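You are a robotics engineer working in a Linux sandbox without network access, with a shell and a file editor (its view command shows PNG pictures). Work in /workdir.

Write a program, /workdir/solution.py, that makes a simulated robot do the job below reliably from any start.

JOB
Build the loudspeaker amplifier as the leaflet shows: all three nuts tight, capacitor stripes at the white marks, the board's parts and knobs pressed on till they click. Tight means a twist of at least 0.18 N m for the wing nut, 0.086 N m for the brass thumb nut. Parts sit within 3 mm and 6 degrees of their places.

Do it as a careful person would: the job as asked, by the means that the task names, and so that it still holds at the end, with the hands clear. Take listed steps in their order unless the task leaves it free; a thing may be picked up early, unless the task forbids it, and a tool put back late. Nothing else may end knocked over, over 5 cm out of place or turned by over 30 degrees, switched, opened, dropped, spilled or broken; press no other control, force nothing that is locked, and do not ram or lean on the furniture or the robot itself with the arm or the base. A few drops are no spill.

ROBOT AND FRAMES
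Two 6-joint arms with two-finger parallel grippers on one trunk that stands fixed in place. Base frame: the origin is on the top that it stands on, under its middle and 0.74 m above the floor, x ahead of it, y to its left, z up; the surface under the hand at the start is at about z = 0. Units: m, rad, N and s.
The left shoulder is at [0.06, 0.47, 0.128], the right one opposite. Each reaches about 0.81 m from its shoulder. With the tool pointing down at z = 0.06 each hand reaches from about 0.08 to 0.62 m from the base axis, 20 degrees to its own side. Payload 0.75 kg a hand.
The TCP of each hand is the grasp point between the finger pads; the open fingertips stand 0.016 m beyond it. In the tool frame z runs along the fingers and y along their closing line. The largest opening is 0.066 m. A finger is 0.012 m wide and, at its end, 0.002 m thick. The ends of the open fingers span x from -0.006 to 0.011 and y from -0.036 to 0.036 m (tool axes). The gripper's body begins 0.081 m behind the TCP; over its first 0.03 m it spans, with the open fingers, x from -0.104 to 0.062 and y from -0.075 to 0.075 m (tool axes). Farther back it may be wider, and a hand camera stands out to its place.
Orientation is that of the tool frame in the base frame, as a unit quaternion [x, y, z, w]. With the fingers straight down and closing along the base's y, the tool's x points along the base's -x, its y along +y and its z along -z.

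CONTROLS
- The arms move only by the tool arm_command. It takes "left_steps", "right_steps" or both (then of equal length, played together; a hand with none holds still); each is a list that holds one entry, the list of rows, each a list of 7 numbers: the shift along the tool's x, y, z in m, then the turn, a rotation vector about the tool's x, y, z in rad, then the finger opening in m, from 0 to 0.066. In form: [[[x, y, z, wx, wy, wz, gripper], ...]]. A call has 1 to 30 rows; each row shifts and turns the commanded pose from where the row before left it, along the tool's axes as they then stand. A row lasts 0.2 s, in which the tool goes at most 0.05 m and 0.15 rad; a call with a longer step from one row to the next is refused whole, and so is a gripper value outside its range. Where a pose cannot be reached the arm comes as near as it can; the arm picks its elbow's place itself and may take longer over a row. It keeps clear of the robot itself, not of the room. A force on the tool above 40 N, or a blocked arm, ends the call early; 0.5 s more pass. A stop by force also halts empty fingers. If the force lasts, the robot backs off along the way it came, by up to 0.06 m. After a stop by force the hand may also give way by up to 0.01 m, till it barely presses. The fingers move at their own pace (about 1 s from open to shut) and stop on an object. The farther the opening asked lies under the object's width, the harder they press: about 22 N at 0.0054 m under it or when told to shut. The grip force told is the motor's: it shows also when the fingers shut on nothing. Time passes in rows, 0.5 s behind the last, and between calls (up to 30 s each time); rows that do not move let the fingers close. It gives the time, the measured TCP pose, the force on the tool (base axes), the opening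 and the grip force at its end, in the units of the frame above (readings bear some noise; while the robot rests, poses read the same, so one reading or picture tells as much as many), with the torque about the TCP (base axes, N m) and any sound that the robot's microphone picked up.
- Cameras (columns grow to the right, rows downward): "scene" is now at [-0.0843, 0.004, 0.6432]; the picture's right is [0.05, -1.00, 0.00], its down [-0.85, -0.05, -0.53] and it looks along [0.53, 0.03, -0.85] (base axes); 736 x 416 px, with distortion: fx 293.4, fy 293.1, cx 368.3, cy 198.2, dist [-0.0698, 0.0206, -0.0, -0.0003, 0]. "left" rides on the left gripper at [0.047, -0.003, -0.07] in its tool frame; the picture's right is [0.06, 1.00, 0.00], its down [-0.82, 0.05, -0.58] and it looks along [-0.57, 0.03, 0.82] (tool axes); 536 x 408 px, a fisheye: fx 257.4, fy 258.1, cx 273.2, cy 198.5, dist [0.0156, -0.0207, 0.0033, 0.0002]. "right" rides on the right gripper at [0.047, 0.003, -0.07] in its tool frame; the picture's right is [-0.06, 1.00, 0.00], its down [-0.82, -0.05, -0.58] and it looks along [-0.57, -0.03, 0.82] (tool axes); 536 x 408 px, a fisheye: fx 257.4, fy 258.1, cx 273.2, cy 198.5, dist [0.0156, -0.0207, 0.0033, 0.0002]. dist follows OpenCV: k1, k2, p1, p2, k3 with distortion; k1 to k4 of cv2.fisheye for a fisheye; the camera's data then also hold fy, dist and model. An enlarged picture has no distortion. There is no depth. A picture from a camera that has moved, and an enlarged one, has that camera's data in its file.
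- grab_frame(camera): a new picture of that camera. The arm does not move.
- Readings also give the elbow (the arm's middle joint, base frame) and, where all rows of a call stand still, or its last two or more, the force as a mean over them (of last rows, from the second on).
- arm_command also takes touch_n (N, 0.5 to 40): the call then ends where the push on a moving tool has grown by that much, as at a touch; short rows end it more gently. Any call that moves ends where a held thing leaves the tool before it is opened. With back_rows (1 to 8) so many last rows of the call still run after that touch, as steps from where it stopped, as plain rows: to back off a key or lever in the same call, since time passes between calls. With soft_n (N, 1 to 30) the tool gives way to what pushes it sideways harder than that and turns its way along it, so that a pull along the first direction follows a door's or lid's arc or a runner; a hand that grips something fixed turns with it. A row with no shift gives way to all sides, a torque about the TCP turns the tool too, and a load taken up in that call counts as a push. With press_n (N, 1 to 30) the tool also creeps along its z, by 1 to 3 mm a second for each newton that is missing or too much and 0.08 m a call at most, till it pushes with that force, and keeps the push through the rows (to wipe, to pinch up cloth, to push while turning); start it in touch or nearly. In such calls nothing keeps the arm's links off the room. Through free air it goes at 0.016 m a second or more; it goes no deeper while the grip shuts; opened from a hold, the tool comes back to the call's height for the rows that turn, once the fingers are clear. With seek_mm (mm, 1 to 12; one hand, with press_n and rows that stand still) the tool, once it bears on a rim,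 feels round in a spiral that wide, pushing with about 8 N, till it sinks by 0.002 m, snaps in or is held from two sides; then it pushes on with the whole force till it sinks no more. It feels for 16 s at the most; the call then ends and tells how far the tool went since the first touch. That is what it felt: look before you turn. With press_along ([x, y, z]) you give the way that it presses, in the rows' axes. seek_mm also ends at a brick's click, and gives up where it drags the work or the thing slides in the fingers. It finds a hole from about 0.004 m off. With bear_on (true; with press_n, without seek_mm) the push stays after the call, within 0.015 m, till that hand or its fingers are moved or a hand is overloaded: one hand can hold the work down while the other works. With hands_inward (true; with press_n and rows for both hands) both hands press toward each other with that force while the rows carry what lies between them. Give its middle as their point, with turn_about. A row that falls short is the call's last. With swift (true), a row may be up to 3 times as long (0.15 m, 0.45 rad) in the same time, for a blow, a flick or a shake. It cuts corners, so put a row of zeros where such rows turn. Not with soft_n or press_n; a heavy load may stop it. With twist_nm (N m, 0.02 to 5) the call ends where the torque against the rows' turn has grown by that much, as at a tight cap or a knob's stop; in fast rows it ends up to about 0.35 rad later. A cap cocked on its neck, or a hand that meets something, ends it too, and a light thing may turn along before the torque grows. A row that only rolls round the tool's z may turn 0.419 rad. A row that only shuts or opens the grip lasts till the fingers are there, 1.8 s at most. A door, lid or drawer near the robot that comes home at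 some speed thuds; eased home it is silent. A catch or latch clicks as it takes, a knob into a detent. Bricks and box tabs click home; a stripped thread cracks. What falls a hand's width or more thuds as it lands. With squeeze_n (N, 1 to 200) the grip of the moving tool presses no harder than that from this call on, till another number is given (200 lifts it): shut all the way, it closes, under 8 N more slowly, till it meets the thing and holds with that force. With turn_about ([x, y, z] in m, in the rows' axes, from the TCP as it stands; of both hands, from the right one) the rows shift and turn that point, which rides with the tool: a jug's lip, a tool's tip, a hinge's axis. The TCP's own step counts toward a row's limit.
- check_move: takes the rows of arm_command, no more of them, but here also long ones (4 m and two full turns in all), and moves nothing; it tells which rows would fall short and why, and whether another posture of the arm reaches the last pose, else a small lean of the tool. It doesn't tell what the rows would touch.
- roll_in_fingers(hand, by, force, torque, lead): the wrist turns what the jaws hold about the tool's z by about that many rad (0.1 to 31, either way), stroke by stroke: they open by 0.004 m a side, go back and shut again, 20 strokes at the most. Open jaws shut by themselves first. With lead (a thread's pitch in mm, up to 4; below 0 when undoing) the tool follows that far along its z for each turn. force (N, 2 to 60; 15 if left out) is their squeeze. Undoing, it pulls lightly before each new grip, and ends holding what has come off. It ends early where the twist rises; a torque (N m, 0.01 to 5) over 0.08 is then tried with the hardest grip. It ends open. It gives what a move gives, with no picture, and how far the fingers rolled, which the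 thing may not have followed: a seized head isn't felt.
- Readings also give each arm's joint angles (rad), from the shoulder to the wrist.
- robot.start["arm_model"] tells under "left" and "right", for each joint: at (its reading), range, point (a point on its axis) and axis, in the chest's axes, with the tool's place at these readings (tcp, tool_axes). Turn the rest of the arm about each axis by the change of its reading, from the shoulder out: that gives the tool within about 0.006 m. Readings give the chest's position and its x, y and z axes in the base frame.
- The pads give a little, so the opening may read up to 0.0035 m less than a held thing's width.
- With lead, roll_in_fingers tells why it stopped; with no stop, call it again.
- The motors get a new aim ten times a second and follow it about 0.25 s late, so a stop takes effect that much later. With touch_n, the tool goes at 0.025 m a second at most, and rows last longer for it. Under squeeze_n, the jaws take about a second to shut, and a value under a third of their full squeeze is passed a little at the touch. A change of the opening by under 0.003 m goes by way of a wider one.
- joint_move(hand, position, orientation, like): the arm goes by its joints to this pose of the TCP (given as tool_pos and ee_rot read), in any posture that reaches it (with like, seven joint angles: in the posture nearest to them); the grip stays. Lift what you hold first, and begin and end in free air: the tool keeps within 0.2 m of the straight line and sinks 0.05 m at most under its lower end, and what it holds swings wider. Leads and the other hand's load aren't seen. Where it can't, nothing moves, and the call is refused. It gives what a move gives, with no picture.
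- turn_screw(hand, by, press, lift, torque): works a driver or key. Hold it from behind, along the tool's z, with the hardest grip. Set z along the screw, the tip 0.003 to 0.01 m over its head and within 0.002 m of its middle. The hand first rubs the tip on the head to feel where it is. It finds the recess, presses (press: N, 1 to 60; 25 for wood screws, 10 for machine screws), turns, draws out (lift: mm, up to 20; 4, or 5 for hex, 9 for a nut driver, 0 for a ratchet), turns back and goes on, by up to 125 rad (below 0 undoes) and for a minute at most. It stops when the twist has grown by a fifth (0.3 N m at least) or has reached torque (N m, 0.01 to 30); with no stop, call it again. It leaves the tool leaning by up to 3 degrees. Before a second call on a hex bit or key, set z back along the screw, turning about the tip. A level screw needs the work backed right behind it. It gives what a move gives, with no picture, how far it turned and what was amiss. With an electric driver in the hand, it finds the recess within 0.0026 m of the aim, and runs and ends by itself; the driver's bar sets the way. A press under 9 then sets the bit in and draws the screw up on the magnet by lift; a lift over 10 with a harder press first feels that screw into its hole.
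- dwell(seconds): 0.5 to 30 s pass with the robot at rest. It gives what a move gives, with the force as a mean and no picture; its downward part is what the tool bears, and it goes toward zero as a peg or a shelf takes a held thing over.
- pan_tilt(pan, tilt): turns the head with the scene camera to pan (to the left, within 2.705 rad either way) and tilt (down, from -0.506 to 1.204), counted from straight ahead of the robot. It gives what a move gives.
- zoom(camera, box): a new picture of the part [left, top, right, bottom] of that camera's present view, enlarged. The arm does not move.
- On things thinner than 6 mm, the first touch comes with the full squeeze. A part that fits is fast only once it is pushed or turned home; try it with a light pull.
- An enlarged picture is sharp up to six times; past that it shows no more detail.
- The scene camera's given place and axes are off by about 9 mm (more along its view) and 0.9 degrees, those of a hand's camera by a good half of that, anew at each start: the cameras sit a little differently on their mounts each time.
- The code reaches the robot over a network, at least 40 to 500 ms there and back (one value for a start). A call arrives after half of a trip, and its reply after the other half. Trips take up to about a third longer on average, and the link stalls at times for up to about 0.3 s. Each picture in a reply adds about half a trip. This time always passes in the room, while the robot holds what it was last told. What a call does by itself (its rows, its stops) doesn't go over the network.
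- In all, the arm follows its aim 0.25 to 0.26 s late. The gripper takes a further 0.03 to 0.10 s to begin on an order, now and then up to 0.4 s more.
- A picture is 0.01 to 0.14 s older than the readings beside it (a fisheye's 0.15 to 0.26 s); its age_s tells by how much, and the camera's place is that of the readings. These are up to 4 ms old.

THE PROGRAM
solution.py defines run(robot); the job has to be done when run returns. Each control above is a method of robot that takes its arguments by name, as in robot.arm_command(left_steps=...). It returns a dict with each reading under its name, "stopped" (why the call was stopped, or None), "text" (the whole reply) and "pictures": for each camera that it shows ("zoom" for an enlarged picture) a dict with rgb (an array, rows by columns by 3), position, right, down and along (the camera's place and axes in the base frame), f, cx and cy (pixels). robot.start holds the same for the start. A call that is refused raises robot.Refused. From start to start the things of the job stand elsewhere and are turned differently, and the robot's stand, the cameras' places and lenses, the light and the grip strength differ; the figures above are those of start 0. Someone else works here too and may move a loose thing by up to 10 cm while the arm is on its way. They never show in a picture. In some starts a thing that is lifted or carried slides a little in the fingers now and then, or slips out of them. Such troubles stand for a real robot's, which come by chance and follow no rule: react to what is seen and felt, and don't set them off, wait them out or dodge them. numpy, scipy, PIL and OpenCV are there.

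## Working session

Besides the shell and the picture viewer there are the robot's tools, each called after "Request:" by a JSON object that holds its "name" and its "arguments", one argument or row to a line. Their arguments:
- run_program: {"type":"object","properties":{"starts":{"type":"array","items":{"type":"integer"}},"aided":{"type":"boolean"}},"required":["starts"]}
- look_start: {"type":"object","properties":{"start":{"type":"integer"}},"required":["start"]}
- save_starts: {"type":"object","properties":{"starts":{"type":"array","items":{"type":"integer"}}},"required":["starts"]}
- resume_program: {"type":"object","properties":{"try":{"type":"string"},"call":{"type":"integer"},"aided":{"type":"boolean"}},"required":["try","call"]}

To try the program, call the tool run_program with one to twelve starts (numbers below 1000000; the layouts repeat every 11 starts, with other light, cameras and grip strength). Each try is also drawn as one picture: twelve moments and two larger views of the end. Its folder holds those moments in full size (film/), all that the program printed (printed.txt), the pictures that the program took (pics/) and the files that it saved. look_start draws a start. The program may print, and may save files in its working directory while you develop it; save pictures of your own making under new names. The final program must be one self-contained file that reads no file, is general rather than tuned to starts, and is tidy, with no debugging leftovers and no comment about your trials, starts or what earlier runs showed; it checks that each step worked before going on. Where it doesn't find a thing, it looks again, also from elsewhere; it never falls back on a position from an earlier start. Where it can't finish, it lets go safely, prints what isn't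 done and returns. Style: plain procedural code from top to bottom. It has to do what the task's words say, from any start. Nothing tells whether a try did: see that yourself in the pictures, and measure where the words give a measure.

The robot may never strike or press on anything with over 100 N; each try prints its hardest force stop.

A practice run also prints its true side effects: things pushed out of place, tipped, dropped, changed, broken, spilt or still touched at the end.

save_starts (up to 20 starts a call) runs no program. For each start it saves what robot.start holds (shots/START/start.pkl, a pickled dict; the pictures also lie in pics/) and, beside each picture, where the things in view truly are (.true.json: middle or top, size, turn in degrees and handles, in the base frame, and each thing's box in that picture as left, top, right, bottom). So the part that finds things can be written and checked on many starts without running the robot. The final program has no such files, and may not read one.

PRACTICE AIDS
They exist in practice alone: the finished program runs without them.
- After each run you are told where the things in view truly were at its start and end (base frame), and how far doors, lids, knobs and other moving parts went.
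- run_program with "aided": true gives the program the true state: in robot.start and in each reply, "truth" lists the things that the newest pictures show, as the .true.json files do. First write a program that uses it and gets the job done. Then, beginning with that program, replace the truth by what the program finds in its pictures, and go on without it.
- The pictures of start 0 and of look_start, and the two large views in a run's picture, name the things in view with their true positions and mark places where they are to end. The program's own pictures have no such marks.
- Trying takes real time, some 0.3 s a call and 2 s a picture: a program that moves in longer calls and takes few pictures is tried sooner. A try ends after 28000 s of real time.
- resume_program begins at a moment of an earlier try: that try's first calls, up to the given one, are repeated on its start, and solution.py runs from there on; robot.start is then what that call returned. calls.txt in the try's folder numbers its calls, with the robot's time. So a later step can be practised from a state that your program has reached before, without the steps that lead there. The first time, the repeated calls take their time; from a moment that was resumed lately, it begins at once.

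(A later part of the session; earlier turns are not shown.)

Request:
{"name": "run_program", "arguments": {
  "starts": [146,147,148,149,150,151,152,153,155,156,165,133]
}}

```text
start 146: the program ran to its end; ended at 1758 s after 1009 calls; force stops 0; side effects: none; picture: runs/025_start146/film.png
truly, at the start (base frame, m): amplifier chassis middle [0.305, 0.057, 0.028], turned -85.0 degrees; rubber pad middle [0.443, 0.358, 0.022], turned -90.0 degrees; ring transformer middle [0.585, 0.399, 0.015], turned 93.0 degrees; clamp disc middle [0.443, 0.262, 0.022], turned -90.0 degrees; green amplifier board middle [0.226, 0.304, 0.03], turned -107.0 degrees; white spacer middle [0.469, 0.025, 0.006], turned -175.0 degrees; white spacer middle [0.421, -0.031, 0.006], turned -16.0 degrees; white spacer middle [0.514, -0.327, 0.006], turned -118.0 degrees; white spacer middle [0.181, -0.047, 0.006], turned 84.0 degrees; wing nut middle [0.18, -0.274, 0.009], turned -180.0 degrees; brass thumb nut middle [0.093, -0.046, 0.007], turned -11.0 degrees; blue filter capacitor middle [0.41, -0.143, 0.026], turned -90.0 degrees; brass thumb nut middle [0.275, -0.184, 0.021], turned -22.0 degrees; blue filter capacitor middle [0.41, -0.195, 0.026], turned -90.0 degrees; black heat sink middle [0.123, -0.144, 0.007], turned 105.0 degrees; red tone card middle [0.365, -0.156, 0.025], turned -90.0 degrees
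truly, at the end (base frame, m): amplifier chassis middle [0.3, 0.058, 0.028], turned -85.0 degrees; rubber pad middle [0.293, 0.148, 0.009], turned -132.0 degrees; ring transformer middle [0.293, 0.148, 0.026], turned 38.0 degrees; clamp disc middle [0.292, 0.148, 0.042], turned -135.0 degrees; green amplifier board middle [0.303, 0.008, 0.031], turned -85.0 degrees; white spacer middle [0.344, 0.077, 0.014], turned 176.0 degrees; white spacer middle [0.252, 0.07, 0.014], turned -23.0 degrees; white spacer middle [0.355, -0.054, 0.014], turned -161.0 degrees; white spacer middle [0.263, -0.062, 0.014], turned 89.0 degrees; wing nut middle [0.293, 0.147, 0.052], turned 37.0 degrees; brass thumb nut middle [0.253, 0.07, 0.029], turned -1.0 degrees; blue filter capacitor middle [0.301, 0.052, 0.034], turned -85.0 degrees; brass thumb nut middle [0.355, -0.054, 0.029], turned 53.0 degrees; blue filter capacitor middle [0.33, 0.054, 0.035], turned -85.0 degrees; black heat sink middle [0.346, 0.0, 0.035], turned 96.0 degrees; red tone card middle [0.313, -0.035, 0.042], turned -86.0 degrees
The wing nut resists a twist of 0.31 N m.
The thumb nut resists a twist of 0.15 N m.
The thumb nut resists a twist of 0.17 N m.
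The thumb nut resists a twist of 0.16 N m.
The thumb nut resists a twist of 0.16 N m.
The amplifier is built.

start 147: the program ran to its end; ended at 2017 s after 1110 calls; force stops 0; side effects: none; picture: runs/025_start147/film.png
truly, at the start (base frame, m): amplifier chassis middle [0.291, 0.113, 0.028], turned -3.0 degrees; rubber pad middle [0.389, 0.364, 0.022], turned -88.0 degrees; ring transformer middle [0.321, 0.313, 0.023], turned -88.0 degrees; clamp disc middle [0.393, 0.268, 0.022], turned -88.0 degrees; green amplifier board middle [0.106, 0.276, 0.021], turned 4.0 degrees; white spacer middle [0.529, -0.141, 0.006], turned 31.0 degrees; white spacer middle [0.328, -0.273, 0.006], turned 37.0 degrees; white spacer middle [0.073, 0.078, 0.006], turned 83.0 degrees; white spacer middle [0.204, -0.007, 0.006], turned -67.0 degrees; wing nut middle [0.303, -0.205, 0.023], turned 117.0 degrees; brass thumb nut middle [0.231, -0.095, 0.021], turned -81.0 degrees; blue filter capacitor middle [0.475, -0.012, 0.018], turned -6.0 degrees; brass thumb nut middle [0.285, -0.165, 0.021], turned -23.0 degrees; blue filter capacitor middle [0.469, -0.09, 0.018], turned 163.0 degrees; black heat sink middle [0.116, -0.069, 0.007], turned 68.0 degrees; red tone card middle [0.365, -0.106, 0.025], turned -90.0 degrees
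truly, at the end (base frame, m): amplifier chassis middle [0.287, 0.121, 0.028], turned -4.0 degrees; rubber pad middle [0.197, 0.129, 0.009], turned -139.0 degrees; ring transformer middle [0.196, 0.128, 0.026], turned -120.0 degrees; clamp disc middle [0.196, 0.128, 0.042], turned -158.0 degrees; green amplifier board middle [0.336, 0.117, 0.031], turned -5.0 degrees; white spacer middle [0.398, 0.067, 0.014], turned 57.0 degrees; white spacer middle [0.274, 0.169, 0.014], turned 126.0 degrees; white spacer middle [0.267, 0.077, 0.014], turned -53.0 degrees; wing nut middle [0.197, 0.128, 0.052], turned -172.0 degrees; brass thumb nut middle [0.267, 0.077, 0.029], turned -103.0 degrees; blue filter capacitor middle [0.293, 0.122, 0.035], turned -5.0 degrees; brass thumb nut middle [0.406, 0.158, 0.029], turned 24.0 degrees; blue filter capacitor middle [0.295, 0.151, 0.035], turned -5.0 degrees; black heat sink middle [0.352, 0.158, 0.035], turned 175.0 degrees; red tone card middle [0.381, 0.12, 0.043], turned 175.0 degrees; orange blade fuse middle [0.302, 0.086, 0.034], turned 175.0 degrees
The wing nut resists a twist of 0.31 N m.
The thumb nut resists a twist of 0.16 N m.
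The thumb nut resists a twist of 0.19 N m.
The thumb nut resists a twist of 0.17 N m.
The thumb nut resists a twist of 0.20 N m.
The thumb nut resists a twist of 0.17 N m.
The thumb nut resists a twist of 0.18 N m.
The amplifier is built.

start 148: the program ran to its end; ended at 2208 s after 1193 calls; force stops 0; side effects: none; picture: runs/025_start148/film.png
truly, at the start (base frame, m): amplifier chassis middle [0.289, 0.029, 0.028], turned 176.0 degrees; rubber pad middle [0.443, 0.356, 0.022], turned -90.0 degrees; ring transformer middle [0.562, 0.359, 0.015], turned -58.0 degrees; clamp disc middle [0.443, 0.26, 0.022], turned -90.0 degrees; green amplifier board middle [0.198, 0.218, 0.022], turned 53.0 degrees; white spacer middle [0.341, -0.191, 0.02], turned 120.0 degrees; white spacer middle [0.128, -0.299, 0.006], turned 126.0 degrees; white spacer middle [0.032, -0.102, 0.006], turned -148.0 degrees; white spacer middle [0.411, -0.193, 0.02], turned -44.0 degrees; wing nut middle [0.251, -0.286, 0.009], turned 64.0 degrees; brass thumb nut middle [0.265, -0.134, 0.021], turned -92.0 degrees; blue filter capacitor middle [0.4, -0.139, 0.026], turned -92.0 degrees; brass thumb nut middle [0.263, -0.186, 0.021], turned -92.0 degrees; blue filter capacitor middle [0.488, -0.058, 0.018], turned -70.0 degrees; black heat sink middle [0.416, -0.3, 0.007], turned 166.0 degrees; red tone card middle [0.354, -0.151, 0.025], turned -92.0 degrees
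truly, at the end (base frame, m): amplifier chassis middle [0.287, 0.03, 0.028], turned -180.0 degrees; rubber pad middle [0.377, 0.029, 0.009], turned -74.0 degrees; ring transformer middle [0.376, 0.029, 0.026], turned -90.0 degrees; clamp disc middle [0.377, 0.03, 0.042], turned -77.0 degrees; green amplifier board middle [0.237, 0.029, 0.031], turned -180.0 degrees; white spacer middle [0.303, -0.016, 0.014], turned 133.0 degrees; white spacer middle [0.171, -0.016, 0.014], turned 128.0 degrees; white spacer middle [0.171, 0.076, 0.014], turned -92.0 degrees; wing nut middle [0.377, 0.03, 0.052], turned 50.0 degrees; brass thumb nut middle [0.303, 0.076, 0.029], turned -103.0 degrees; blue filter capacitor middle [0.28, -0.001, 0.035], turned -180.0 degrees; brass thumb nut middle [0.171, -0.016, 0.029], turned 1.0 degrees; blue filter capacitor middle [0.28, 0.028, 0.035], turned -180.0 degrees; black heat sink middle [0.225, -0.013, 0.035], turned 180.0 degrees; red tone card middle [0.193, 0.023, 0.043], turned 0.0 degrees; orange blade fuse middle [0.269, 0.063, 0.034], turned 0.0 degrees
Trouble with the pad: stopped in row 6 (left hand): the held thing left the tool; the commanded pose is now the measured one
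The wing nut resists a twist of 0.29 N m.
The thumb nut resists a twist of 0.12 N m.
The thumb nut resists a twist of 0.17 N m.
The thumb nut resists a twist of 0.20 N m.
The thumb nut resists a twist of 0.16 N m.
The amplifier is built.

start 149: the program ran to its end; ended at 1922 s after 1078 calls; force stops 1, the hardest at 42 N; side effects: none; picture: runs/025_start149/film.png
truly, at the start (base frame, m): amplifier chassis middle [0.259, 0.022, 0.028], turned 3.0 degrees; rubber pad middle [0.416, 0.341, 0.022], turned -94.0 degrees; ring transformer middle [0.332, 0.361, 0.023], turned 167.0 degrees; clamp disc middle [0.409, 0.245, 0.022], turned -94.0 degrees; green amplifier board middle [0.199, 0.269, 0.029], turned 179.0 degrees; white spacer middle [0.145, 0.18, 0.006], turned 132.0 degrees; white spacer middle [0.19, -0.249, 0.006], turned -79.0 degrees; white spacer middle [0.127, -0.08, 0.006], turned -127.0 degrees; white spacer middle [0.16, -0.088, 0.006], turned -107.0 degrees; wing nut middle [0.249, -0.302, 0.009], turned -42.0 degrees; brass thumb nut middle [0.232, -0.125, 0.021], turned -172.0 degrees; blue filter capacitor middle [0.461, -0.119, 0.018], turned 13.0 degrees; brass thumb nut middle [0.275, -0.195, 0.021], turned -90.0 degrees; blue filter capacitor middle [0.486, -0.166, 0.018], turned -34.0 degrees; black heat sink middle [0.448, -0.03, 0.007], turned -141.0 degrees; red tone card middle [0.365, -0.156, 0.025], turned -90.0 degrees
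truly, at the end (base frame, m): amplifier chassis middle [0.258, 0.025, 0.028], turned 4.0 degrees; rubber pad middle [0.168, 0.019, 0.009], turned -149.0 degrees; ring transformer middle [0.168, 0.019, 0.026], turned 118.0 degrees; clamp disc middle [0.168, 0.018, 0.042], turned -166.0 degrees; green amplifier board middle [0.307, 0.028, 0.031], turned 3.0 degrees; white spacer middle [0.371, 0.078, 0.014], turned -173.0 degrees; white spacer middle [0.377, -0.013, 0.014], turned -146.0 degrees; white spacer middle [0.238, 0.069, 0.014], turned -84.0 degrees; white spacer middle [0.245, -0.023, 0.014], turned -107.0 degrees; wing nut middle [0.168, 0.019, 0.052], turned -175.0 degrees; brass thumb nut middle [0.37, 0.078, 0.029], turned -48.0 degrees; blue filter capacitor middle [0.263, 0.026, 0.034], turned 3.0 degrees; brass thumb nut middle [0.245, -0.022, 0.029], turned 5.0 degrees; blue filter capacitor middle [0.262, 0.055, 0.034], turned 3.0 degrees; black heat sink middle [0.317, 0.071, 0.035], turned 3.0 degrees; red tone card middle [0.351, 0.037, 0.042], turned -177.0 degrees
The wing nut resists a twist of 0.29 N m.
Trouble with the spacer: stopped in row 1 (right hand): the force on the tool passed its limit at 42 N (the readings are from after the stop); the commanded pose is now the measured one
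The thumb nut resists a twist of 0.15 N m.
The thumb nut resists a twist of 0.12 N m.
The thumb nut resists a twist of 0.14 N m.
The thumb nut resists a twist of 0.12 N m.
The thumb nut resists a twist of 0.15 N m.
The amplifier is built.

start 150: the program ran to its end; ended at 1682 s after 931 calls; force stops 0; side effects: none; picture: runs/025_start150/film.png
truly, at the start (base frame, m): amplifier chassis middle [0.275, 0.055, 0.028], turned -90.0 degrees; rubber pad middle [0.357, 0.417, 0.022], turned -70.0 degrees; ring transformer middle [0.438, 0.08, 0.015], turned 155.0 degrees; clamp disc middle [0.389, 0.327, 0.022], turned -70.0 degrees; green amplifier board middle [0.198, 0.29, 0.029], turned -87.0 degrees; white spacer middle [0.321, -0.196, 0.02], turned 130.0 degrees; white spacer middle [0.475, -0.001, 0.006], turned -112.0 degrees; white spacer middle [0.549, -0.235, 0.006], turned -129.0 degrees; white spacer middle [0.475, -0.263, 0.006], turned 145.0 degrees; wing nut middle [0.243, -0.297, 0.009], turned 77.0 degrees; brass thumb nut middle [0.125, -0.071, 0.007], turned -115.0 degrees; blue filter capacitor middle [0.432, -0.082, 0.011], turned -3.0 degrees; brass thumb nut middle [0.241, -0.187, 0.021], turned 163.0 degrees; blue filter capacitor middle [0.462, -0.194, 0.011], turned 89.0 degrees; black heat sink middle [0.085, -0.169, 0.007], turned -3.0 degrees; red tone card middle [0.365, -0.156, 0.025], turned -90.0 degrees
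truly, at the end (base frame, m): amplifier chassis middle [0.269, 0.056, 0.028], turned -91.0 degrees; rubber pad middle [0.272, 0.145, 0.009], turned -117.0 degrees; ring transformer middle [0.272, 0.146, 0.026], turned 138.0 degrees; clamp disc middle [0.272, 0.146, 0.042], turned -134.0 degrees; green amplifier board middle [0.268, 0.005, 0.031], turned -91.0 degrees; white spacer middle [0.22, -0.058, 0.014], turned 131.0 degrees; white spacer middle [0.312, -0.061, 0.014], turned -169.0 degrees; wing nut middle [0.271, 0.146, 0.052], turned -151.0 degrees; brass thumb nut middle [0.223, 0.073, 0.029], turned -15.0 degrees; blue filter capacitor middle [0.27, 0.049, 0.035], turned -91.0 degrees; brass thumb nut middle [0.312, -0.061, 0.029], turned -144.0 degrees; blue filter capacitor middle [0.299, 0.049, 0.034], turned -91.0 degrees; black heat sink middle [0.31, -0.008, 0.035], turned 88.0 degrees; red tone card middle [0.273, -0.038, 0.043], turned -92.0 degrees; orange blade fuse middle [0.235, 0.039, 0.035], turned -91.0 degrees; red knob middle [0.23, 0.007, 0.039], turned -75.0 degrees
The wing nut resists a twist of 0.33 N m.
The thumb nut resists a twist of 0.15 N m.
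The thumb nut resists a twist of 0.16 N m.
The thumb nut resists a twist of 0.14 N m.
The thumb nut resists a twist of 0.19 N m.
The amplifier is built.

start 151: the program ran to its end; ended at 2664 s after 1505 calls; force stops 0; side effects: none; picture: runs/025_start151/film.png
truly, at the start (base frame, m): amplifier chassis middle [0.28, 0.08, 0.028], turned 178.0 degrees; rubber pad middle [0.44, 0.335, 0.022], turned -92.0 degrees; ring transformer middle [0.409, 0.48, 0.015], turned 148.0 degrees; clamp disc middle [0.437, 0.239, 0.022], turned -92.0 degrees; green amplifier board middle [0.161, 0.309, 0.021], turned 52.0 degrees; white spacer middle [0.396, -0.141, 0.02], turned -76.0 degrees; white spacer middle [0.326, -0.233, 0.02], turned 19.0 degrees; white spacer middle [0.207, -0.306, 0.006], turned -156.0 degrees; white spacer middle [0.064, -0.244, 0.006], turned 103.0 degrees; wing nut middle [0.275, -0.247, 0.023], turned -90.0 degrees; brass thumb nut middle [0.228, -0.168, 0.021], turned 85.0 degrees; blue filter capacitor middle [0.458, -0.054, 0.018], turned 13.0 degrees; brass thumb nut middle [0.275, -0.195, 0.021], turned -90.0 degrees; blue filter capacitor middle [0.474, -0.194, 0.011], turned 91.0 degrees; black heat sink middle [0.117, -0.198, 0.007], turned -116.0 degrees; red tone card middle [0.365, -0.156, 0.025], turned -90.0 degrees
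truly, at the end (base frame, m): amplifier chassis middle [0.279, 0.083, 0.028], turned -180.0 degrees; rubber pad middle [0.369, 0.084, 0.009], turned -120.0 degrees; ring transformer middle [0.369, 0.084, 0.026], turned 148.0 degrees; clamp disc middle [0.369, 0.084, 0.042], turned -110.0 degrees; green amplifier board middle [0.229, 0.083, 0.031], turned -180.0 degrees; white spacer middle [0.295, 0.129, 0.014], turned -118.0 degrees; white spacer middle [0.296, 0.037, 0.014], turned 33.0 degrees; white spacer middle [0.164, 0.037, 0.014], turned 92.0 degrees; wing nut middle [0.369, 0.084, 0.052], turned 30.0 degrees; brass thumb nut middle [0.163, 0.036, 0.029], turned 133.0 degrees; blue filter capacitor middle [0.272, 0.052, 0.035], turned -180.0 degrees; brass thumb nut middle [0.295, 0.129, 0.029], turned -57.0 degrees; blue filter capacitor middle [0.273, 0.082, 0.035], turned -180.0 degrees; black heat sink middle [0.217, 0.041, 0.035], turned -180.0 degrees; red tone card middle [0.185, 0.077, 0.042], turned 0.0 degrees; orange blade fuse middle [0.261, 0.117, 0.035], turned -180.0 degrees
The wing nut resists a twist of 0.29 N m.
The thumb nut resists a twist of 0.21 N m.
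The thumb nut resists a twist of 0.20 N m.
The thumb nut resists a twist of 0.25 N m.
The thumb nut resists a twist of 0.17 N m.
The thumb nut resists a twist of 0.19 N m.
The thumb nut resists a twist of 0.15 N m.
The thumb nut resists a twist of 0.12 N m.
The amplifier is built.

start 152: the program ran to its end; ended at 1798 s after 969 calls; force stops 0; side effects: none; picture: runs/025_start152/film.png
truly, at the start (base frame, m): amplifier chassis middle [0.288, 0.147, 0.028], turned -91.0 degrees; rubber pad middle [0.416, 0.519, 0.022], turned -82.0 degrees; ring transformer middle [0.608, 0.489, 0.015], turned -31.0 degrees; clamp disc middle [0.429, 0.424, 0.022], turned -82.0 degrees; green amplifier board middle [0.251, 0.449, 0.029], turned -82.0 degrees; white spacer middle [0.119, -0.17, 0.006], turned 27.0 degrees; white spacer middle [0.215, -0.036, 0.02], turned 89.0 degrees; white spacer middle [0.058, 0.066, 0.006], turned 73.0 degrees; white spacer middle [0.188, 0.187, 0.006], turned 55.0 degrees; wing nut middle [0.236, -0.243, 0.009], turned -150.0 degrees; brass thumb nut middle [0.234, -0.07, 0.021], turned -47.0 degrees; blue filter capacitor middle [0.41, -0.043, 0.026], turned -90.0 degrees; brass thumb nut middle [0.165, -0.099, 0.007], turned 66.0 degrees; blue filter capacitor middle [0.41, -0.095, 0.026], turned -90.0 degrees; black heat sink middle [0.446, 0.21, 0.007], turned -158.0 degrees; red tone card middle [0.365, -0.056, 0.025], turned -90.0 degrees
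truly, at the end (base frame, m): amplifier chassis middle [0.279, 0.151, 0.028], turned -92.0 degrees; rubber pad middle [0.282, 0.24, 0.009], turned -141.0 degrees; ring transformer middle [0.281, 0.241, 0.026], turned -92.0 degrees; clamp disc middle [0.282, 0.241, 0.042], turned -160.0 degrees; green amplifier board middle [0.279, 0.101, 0.031], turned -92.0 degrees; white spacer middle [0.231, 0.037, 0.014], turned 14.0 degrees; white spacer middle [0.234, 0.169, 0.014], turned 78.0 degrees; white spacer middle [0.326, 0.166, 0.014], turned 45.0 degrees; white spacer middle [0.322, 0.033, 0.014], turned 133.0 degrees; wing nut middle [0.282, 0.241, 0.052], turned 45.0 degrees; brass thumb nut middle [0.322, 0.034, 0.029], turned -119.0 degrees; blue filter capacitor middle [0.281, 0.145, 0.035], turned -92.0 degrees; brass thumb nut middle [0.234, 0.168, 0.029], turned -50.0 degrees; blue filter capacitor middle [0.31, 0.144, 0.034], turned -92.0 degrees; black heat sink middle [0.32, 0.088, 0.035], turned -92.0 degrees; red tone card middle [0.284, 0.057, 0.043], turned -91.0 degrees
The wing nut resists a twist of 0.33 N m.
The thumb nut resists a twist of 0.14 N m.
The thumb nut resists a twist of 0.16 N m.
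The thumb nut resists a twist of 0.18 N m.
The thumb nut resists a twist of 0.18 N m.
The amplifier is built.

start 153: the program ran to its end; ended at 1753 s after 977 calls; force stops 0; side effects: none; picture: runs/025_start153/film.png
truly, at the start (base frame, m): amplifier chassis middle [0.298, 0.057, 0.028], turned -74.0 degrees; rubber pad middle [0.429, 0.387, 0.022], turned -88.0 degrees; ring transformer middle [0.561, 0.357, 0.015], turned 85.0 degrees; clamp disc middle [0.432, 0.291, 0.022], turned -88.0 degrees; green amplifier board middle [0.234, 0.313, 0.029], turned 13.0 degrees; white spacer middle [0.469, 0.066, 0.006], turned 12.0 degrees; white spacer middle [0.3, -0.31, 0.006], turned 63.0 degrees; white spacer middle [0.478, -0.087, 0.006], turned -156.0 degrees; white spacer middle [0.5, -0.27, 0.006], turned 140.0 degrees; wing nut middle [0.19, -0.297, 0.009], turned 127.0 degrees; brass thumb nut middle [0.08, -0.01, 0.007], turned -119.0 degrees; blue filter capacitor middle [0.41, -0.143, 0.026], turned -90.0 degrees; brass thumb nut middle [0.212, -0.164, 0.021], turned -61.0 degrees; blue filter capacitor middle [0.41, -0.195, 0.026], turned -90.0 degrees; black heat sink middle [0.144, -0.063, 0.007], turned -6.0 degrees; red tone card middle [0.365, -0.156, 0.025], turned -90.0 degrees
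truly, at the end (base frame, m): amplifier chassis middle [0.293, 0.06, 0.028], turned -75.0 degrees; rubber pad middle [0.269, 0.148, 0.009], turned -134.0 degrees; ring transformer middle [0.27, 0.148, 0.026], turned 125.0 degrees; clamp disc middle [0.27, 0.148, 0.042], turned -137.0 degrees; green amplifier board middle [0.306, 0.012, 0.031], turned -75.0 degrees; white spacer middle [0.334, 0.088, 0.014], turned 43.0 degrees; white spacer middle [0.367, -0.039, 0.014], turned 81.0 degrees; white spacer middle [0.277, -0.063, 0.014], turned -176.0 degrees; wing nut middle [0.27, 0.147, 0.052], turned -153.0 degrees; brass thumb nut middle [0.244, 0.064, 0.029], turned -64.0 degrees; blue filter capacitor middle [0.296, 0.055, 0.035], turned -75.0 degrees; brass thumb nut middle [0.367, -0.04, 0.029], turned -4.0 degrees; blue filter capacitor middle [0.323, 0.062, 0.035], turned -75.0 degrees; black heat sink middle [0.349, 0.011, 0.035], turned 105.0 degrees; red tone card middle [0.323, -0.029, 0.042], turned -75.0 degrees; orange blade fuse middle [0.264, 0.035, 0.035], turned 105.0 degrees
The wing nut resists a twist of 0.32 N m.
The thumb nut resists a twist of 0.16 N m.
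The thumb nut resists a twist of 0.16 N m.
The thumb nut resists a twist of 0.13 N m.
The thumb nut resists a twist of 0.17 N m.
The amplifier is built.

start 155: the program ran to its end; ended at 1790 s after 1001 calls; force stops 0; side effects: none; picture: runs/025_start155/film.png
truly, at the start (base frame, m): amplifier chassis middle [0.202, 0.058, 0.028], turned -90.0 degrees; rubber pad middle [0.442, 0.38, 0.022], turned -102.0 degrees; ring transformer middle [0.343, 0.262, 0.023], turned -5.0 degrees; clamp disc middle [0.422, 0.286, 0.022], turned -102.0 degrees; green amplifier board middle [0.263, 0.37, 0.029], turned -102.0 degrees; white spacer middle [0.14, -0.149, 0.006], turned 107.0 degrees; white spacer middle [0.149, -0.179, 0.006], turned 82.0 degrees; white spacer middle [0.401, -0.352, 0.006], turned 174.0 degrees; white spacer middle [0.374, 0.051, 0.006], turned -20.0 degrees; wing nut middle [0.25, -0.236, 0.023], turned -67.0 degrees; brass thumb nut middle [0.085, 0.0, 0.007], turned 147.0 degrees; blue filter capacitor middle [0.368, -0.037, 0.018], turned 150.0 degrees; brass thumb nut middle [0.292, -0.19, 0.021], turned -92.0 degrees; blue filter capacitor middle [0.427, -0.194, 0.026], turned -92.0 degrees; black heat sink middle [0.071, -0.24, 0.007], turned 126.0 degrees; red tone card middle [0.383, -0.153, 0.025], turned -92.0 degrees
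truly, at the end (base frame, m): amplifier chassis middle [0.198, 0.059, 0.028], turned -91.0 degrees; rubber pad middle [0.2, 0.149, 0.009], turned -148.0 degrees; ring transformer middle [0.199, 0.149, 0.026], turned -38.0 degrees; clamp disc middle [0.199, 0.148, 0.042], turned -165.0 degrees; green amplifier board middle [0.198, 0.009, 0.031], turned -91.0 degrees; white spacer middle [0.242, -0.058, 0.014], turned 95.0 degrees; white spacer middle [0.15, -0.056, 0.014], turned -127.0 degrees; white spacer middle [0.152, 0.076, 0.014], turned -48.0 degrees; wing nut middle [0.199, 0.149, 0.052], turned 8.0 degrees; brass thumb nut middle [0.152, 0.076, 0.029], turned -176.0 degrees; blue filter capacitor middle [0.229, 0.052, 0.035], turned -91.0 degrees; brass thumb nut middle [0.242, -0.058, 0.029], turned 3.0 degrees; blue filter capacitor middle [0.2, 0.053, 0.034], turned -91.0 degrees; black heat sink middle [0.375, -0.126, 0.021], turned -13.0 degrees; red tone card middle [0.203, -0.036, 0.042], turned 89.0 degrees; orange blade fuse middle [0.164, 0.042, 0.035], turned 89.0 degrees
The wing nut resists a twist of 0.28 N m.
The thumb nut resists a twist of 0.21 N m.
The thumb nut resists a twist of 0.20 N m.
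The thumb nut resists a twist of 0.19 N m.
The thumb nut resists a twist of 0.18 N m.
Trouble with the card: the fingers do not get round the card
The amplifier is built.

start 156: the program ran to its end; ended at 1756 s after 1015 calls; force stops 0; side effects: none; picture: runs/025_start156/film.png
truly, at the start (base frame, m): amplifier chassis middle [0.301, -0.002, 0.028], turned 1.0 degrees; rubber pad middle [0.336, 0.305, 0.022], turned -101.0 degrees; ring transformer middle [0.552, 0.369, 0.015], turned 33.0 degrees; clamp disc middle [0.319, 0.21, 0.022], turned -101.0 degrees; green amplifier board middle [0.035, 0.245, 0.021], turned 42.0 degrees; white spacer middle [0.476, 0.131, 0.006], turned 47.0 degrees; white spacer middle [0.188, -0.331, 0.006], turned 179.0 degrees; white spacer middle [0.428, -0.161, 0.006], turned -103.0 degrees; white spacer middle [0.158, -0.213, 0.006], turned -32.0 degrees; wing nut middle [0.263, -0.263, 0.023], turned 69.0 degrees; brass thumb nut middle [0.239, -0.129, 0.021], turned 30.0 degrees; blue filter capacitor middle [0.475, -0.065, 0.018], turned -94.0 degrees; brass thumb nut middle [0.258, -0.19, 0.021], turned -88.0 degrees; blue filter capacitor middle [0.466, -0.22, 0.018], turned -43.0 degrees; black heat sink middle [0.351, -0.329, 0.007], turned 72.0 degrees; red tone card middle [0.346, -0.147, 0.025], turned -88.0 degrees
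truly, at the end (base frame, m): amplifier chassis middle [0.297, -0.004, 0.028], turned 3.0 degrees; rubber pad middle [0.208, -0.01, 0.009], turned -146.0 degrees; ring transformer middle [0.208, -0.01, 0.026], turned -40.0 degrees; clamp disc middle [0.208, -0.009, 0.042], turned -158.0 degrees; green amplifier board middle [0.347, -0.002, 0.031], turned 3.0 degrees; white spacer middle [0.279, 0.041, 0.014], turned 36.0 degrees; white spacer middle [0.283, -0.052, 0.014], turned -162.0 degrees; white spacer middle [0.411, 0.048, 0.014], turned 135.0 degrees; white spacer middle [0.416, -0.044, 0.014], turned -42.0 degrees; wing nut middle [0.207, -0.009, 0.052], turned 152.0 degrees; brass thumb nut middle [0.411, 0.048, 0.029], turned 62.0 degrees; blue filter capacitor middle [0.302, 0.026, 0.035], turned 3.0 degrees; brass thumb nut middle [0.284, -0.051, 0.029], turned -5.0 degrees; blue filter capacitor middle [0.303, -0.004, 0.034], turned 3.0 degrees; black heat sink middle [0.357, 0.04, 0.035], turned -177.0 degrees; red tone card middle [0.391, 0.006, 0.043], turned 3.0 degrees
The wing nut resists a twist of 0.35 N m.
The thumb nut resists a twist of 0.14 N m.
The thumb nut resists a twist of 0.12 N m.
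The thumb nut resists a twist of 0.14 N m.
The thumb nut resists a twist of 0.13 N m.
The thumb nut resists a twist of 0.14 N m.
The thumb nut resists a twist of 0.17 N m.
The amplifier is built.

start 165: the program ran to its end; ended at 2162 s after 1193 calls; force stops 0; side effects: none; picture: runs/025_start165/film.png
truly, at the start (base frame, m): amplifier chassis middle [0.375, -0.003, 0.028], turned -1.0 degrees; rubber pad middle [0.374, 0.428, 0.022], turned -67.0 degrees; ring transformer middle [0.454, 0.132, 0.015], turned 179.0 degrees; clamp disc middle [0.412, 0.34, 0.022], turned -67.0 degrees; green amplifier board middle [0.224, 0.225, 0.024], turned -133.0 degrees; white spacer middle [0.391, 0.108, 0.006], turned -73.0 degrees; white spacer middle [0.367, -0.101, 0.006], turned 85.0 degrees; white spacer middle [0.398, -0.182, 0.02], turned -150.0 degrees; white spacer middle [0.53, -0.193, 0.006], turned 69.0 degrees; wing nut middle [0.275, -0.247, 0.023], turned -90.0 degrees; brass thumb nut middle [0.278, -0.121, 0.021], turned -94.0 degrees; blue filter capacitor middle [0.465, -0.152, 0.011], turned 89.0 degrees; brass thumb nut middle [0.275, -0.195, 0.021], turned -90.0 degrees; blue filter capacitor middle [0.493, -0.21, 0.018], turned -150.0 degrees; black heat sink middle [0.163, -0.329, 0.007], turned -100.0 degrees; red tone card middle [0.365, -0.156, 0.025], turned -90.0 degrees
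truly, at the end (base frame, m): amplifier chassis middle [0.37, -0.006, 0.028], turned 2.0 degrees; rubber pad middle [0.281, -0.009, 0.009], turned -125.0 degrees; ring transformer middle [0.281, -0.009, 0.026], turned 150.0 degrees; clamp disc middle [0.28, -0.008, 0.042], turned -113.0 degrees; green amplifier board middle [0.421, -0.004, 0.031], turned 2.0 degrees; white spacer middle [0.353, 0.04, 0.014], turned -83.0 degrees; white spacer middle [0.487, -0.048, 0.014], turned -105.0 degrees; white spacer middle [0.355, -0.052, 0.014], turned -116.0 degrees; wing nut middle [0.28, -0.008, 0.052], turned -29.0 degrees; brass thumb nut middle [0.355, -0.052, 0.029], turned -7.0 degrees; blue filter capacitor middle [0.376, 0.024, 0.035], turned 2.0 degrees; brass thumb nut middle [0.484, 0.044, 0.029], turned -15.0 degrees; blue filter capacitor middle [0.377, -0.004, 0.035], turned 2.0 degrees; black heat sink middle [0.431, 0.038, 0.035], turned -178.0 degrees; red tone card middle [0.465, 0.003, 0.043], turned 2.0 degrees; orange blade fuse middle [0.39, -0.039, 0.035], turned -178.0 degrees
The wing nut resists a twist of 0.30 N m.
Trouble with the board: stopped in row 14 (left hand): the held thing left the tool; the commanded pose is now the measured one
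The thumb nut resists a twist of 0.16 N m.
The thumb nut resists a twist of 0.17 N m.
The thumb nut resists a twist of 0.20 N m.
The thumb nut resists a twist of 0.17 N m.
The amplifier is built.

start 133: the program ran to its end; ended at 1787 s after 1017 calls; force stops 0; side effects: none; picture: runs/025_start133/film.png
truly, at the start (base frame, m): amplifier chassis middle [0.202, 0.058, 0.028], turned -90.0 degrees; rubber pad middle [0.442, 0.38, 0.022], turned -102.0 degrees; ring transformer middle [0.343, 0.262, 0.023], turned -5.0 degrees; clamp disc middle [0.422, 0.286, 0.022], turned -102.0 degrees; green amplifier board middle [0.263, 0.37, 0.029], turned -102.0 degrees; white spacer middle [0.14, -0.149, 0.006], turned 107.0 degrees; white spacer middle [0.149, -0.179, 0.006], turned 82.0 degrees; white spacer middle [0.401, -0.352, 0.006], turned 174.0 degrees; white spacer middle [0.374, 0.051, 0.006], turned -20.0 degrees; wing nut middle [0.25, -0.236, 0.023], turned -67.0 degrees; brass thumb nut middle [0.085, 0.0, 0.007], turned 147.0 degrees; blue filter capacitor middle [0.368, -0.037, 0.018], turned 150.0 degrees; brass thumb nut middle [0.292, -0.19, 0.021], turned -92.0 degrees; blue filter capacitor middle [0.427, -0.194, 0.026], turned -92.0 degrees; black heat sink middle [0.071, -0.24, 0.007], turned 126.0 degrees; red tone card middle [0.383, -0.153, 0.025], turned -92.0 degrees
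truly, at the end (base frame, m): amplifier chassis middle [0.198, 0.062, 0.028], turned -90.0 degrees; rubber pad middle [0.197, 0.152, 0.009], turned -148.0 degrees; ring transformer middle [0.198, 0.151, 0.026], turned -33.0 degrees; clamp disc middle [0.198, 0.152, 0.042], turned -164.0 degrees; green amplifier board middle [0.199, 0.012, 0.031], turned -90.0 degrees; white spacer middle [0.245, -0.055, 0.014], turned 71.0 degrees; white spacer middle [0.153, -0.054, 0.014], turned -125.0 degrees; white spacer middle [0.152, 0.077, 0.014], turned -32.0 degrees; wing nut middle [0.198, 0.152, 0.052], turned 15.0 degrees; brass thumb nut middle [0.152, 0.077, 0.029], turned -163.0 degrees; blue filter capacitor middle [0.229, 0.056, 0.035], turned -90.0 degrees; brass thumb nut middle [0.245, -0.054, 0.029], turned -2.0 degrees; blue filter capacitor middle [0.2, 0.056, 0.035], turned -90.0 degrees; black heat sink middle [0.241, -0.001, 0.035], turned -90.0 degrees; red tone card middle [0.205, -0.032, 0.043], turned -90.0 degrees; orange blade fuse middle [0.165, 0.044, 0.035], turned 90.0 degrees
The wing nut resists a twist of 0.31 N m.
Trouble with the spacer: the spacer is not where it was
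The thumb nut resists a twist of 0.15 N m.
The thumb nut resists a twist of 0.19 N m.
The thumb nut resists a twist of 0.18 N m.
The thumb nut resists a twist of 0.19 N m.
The amplifier is built.
```

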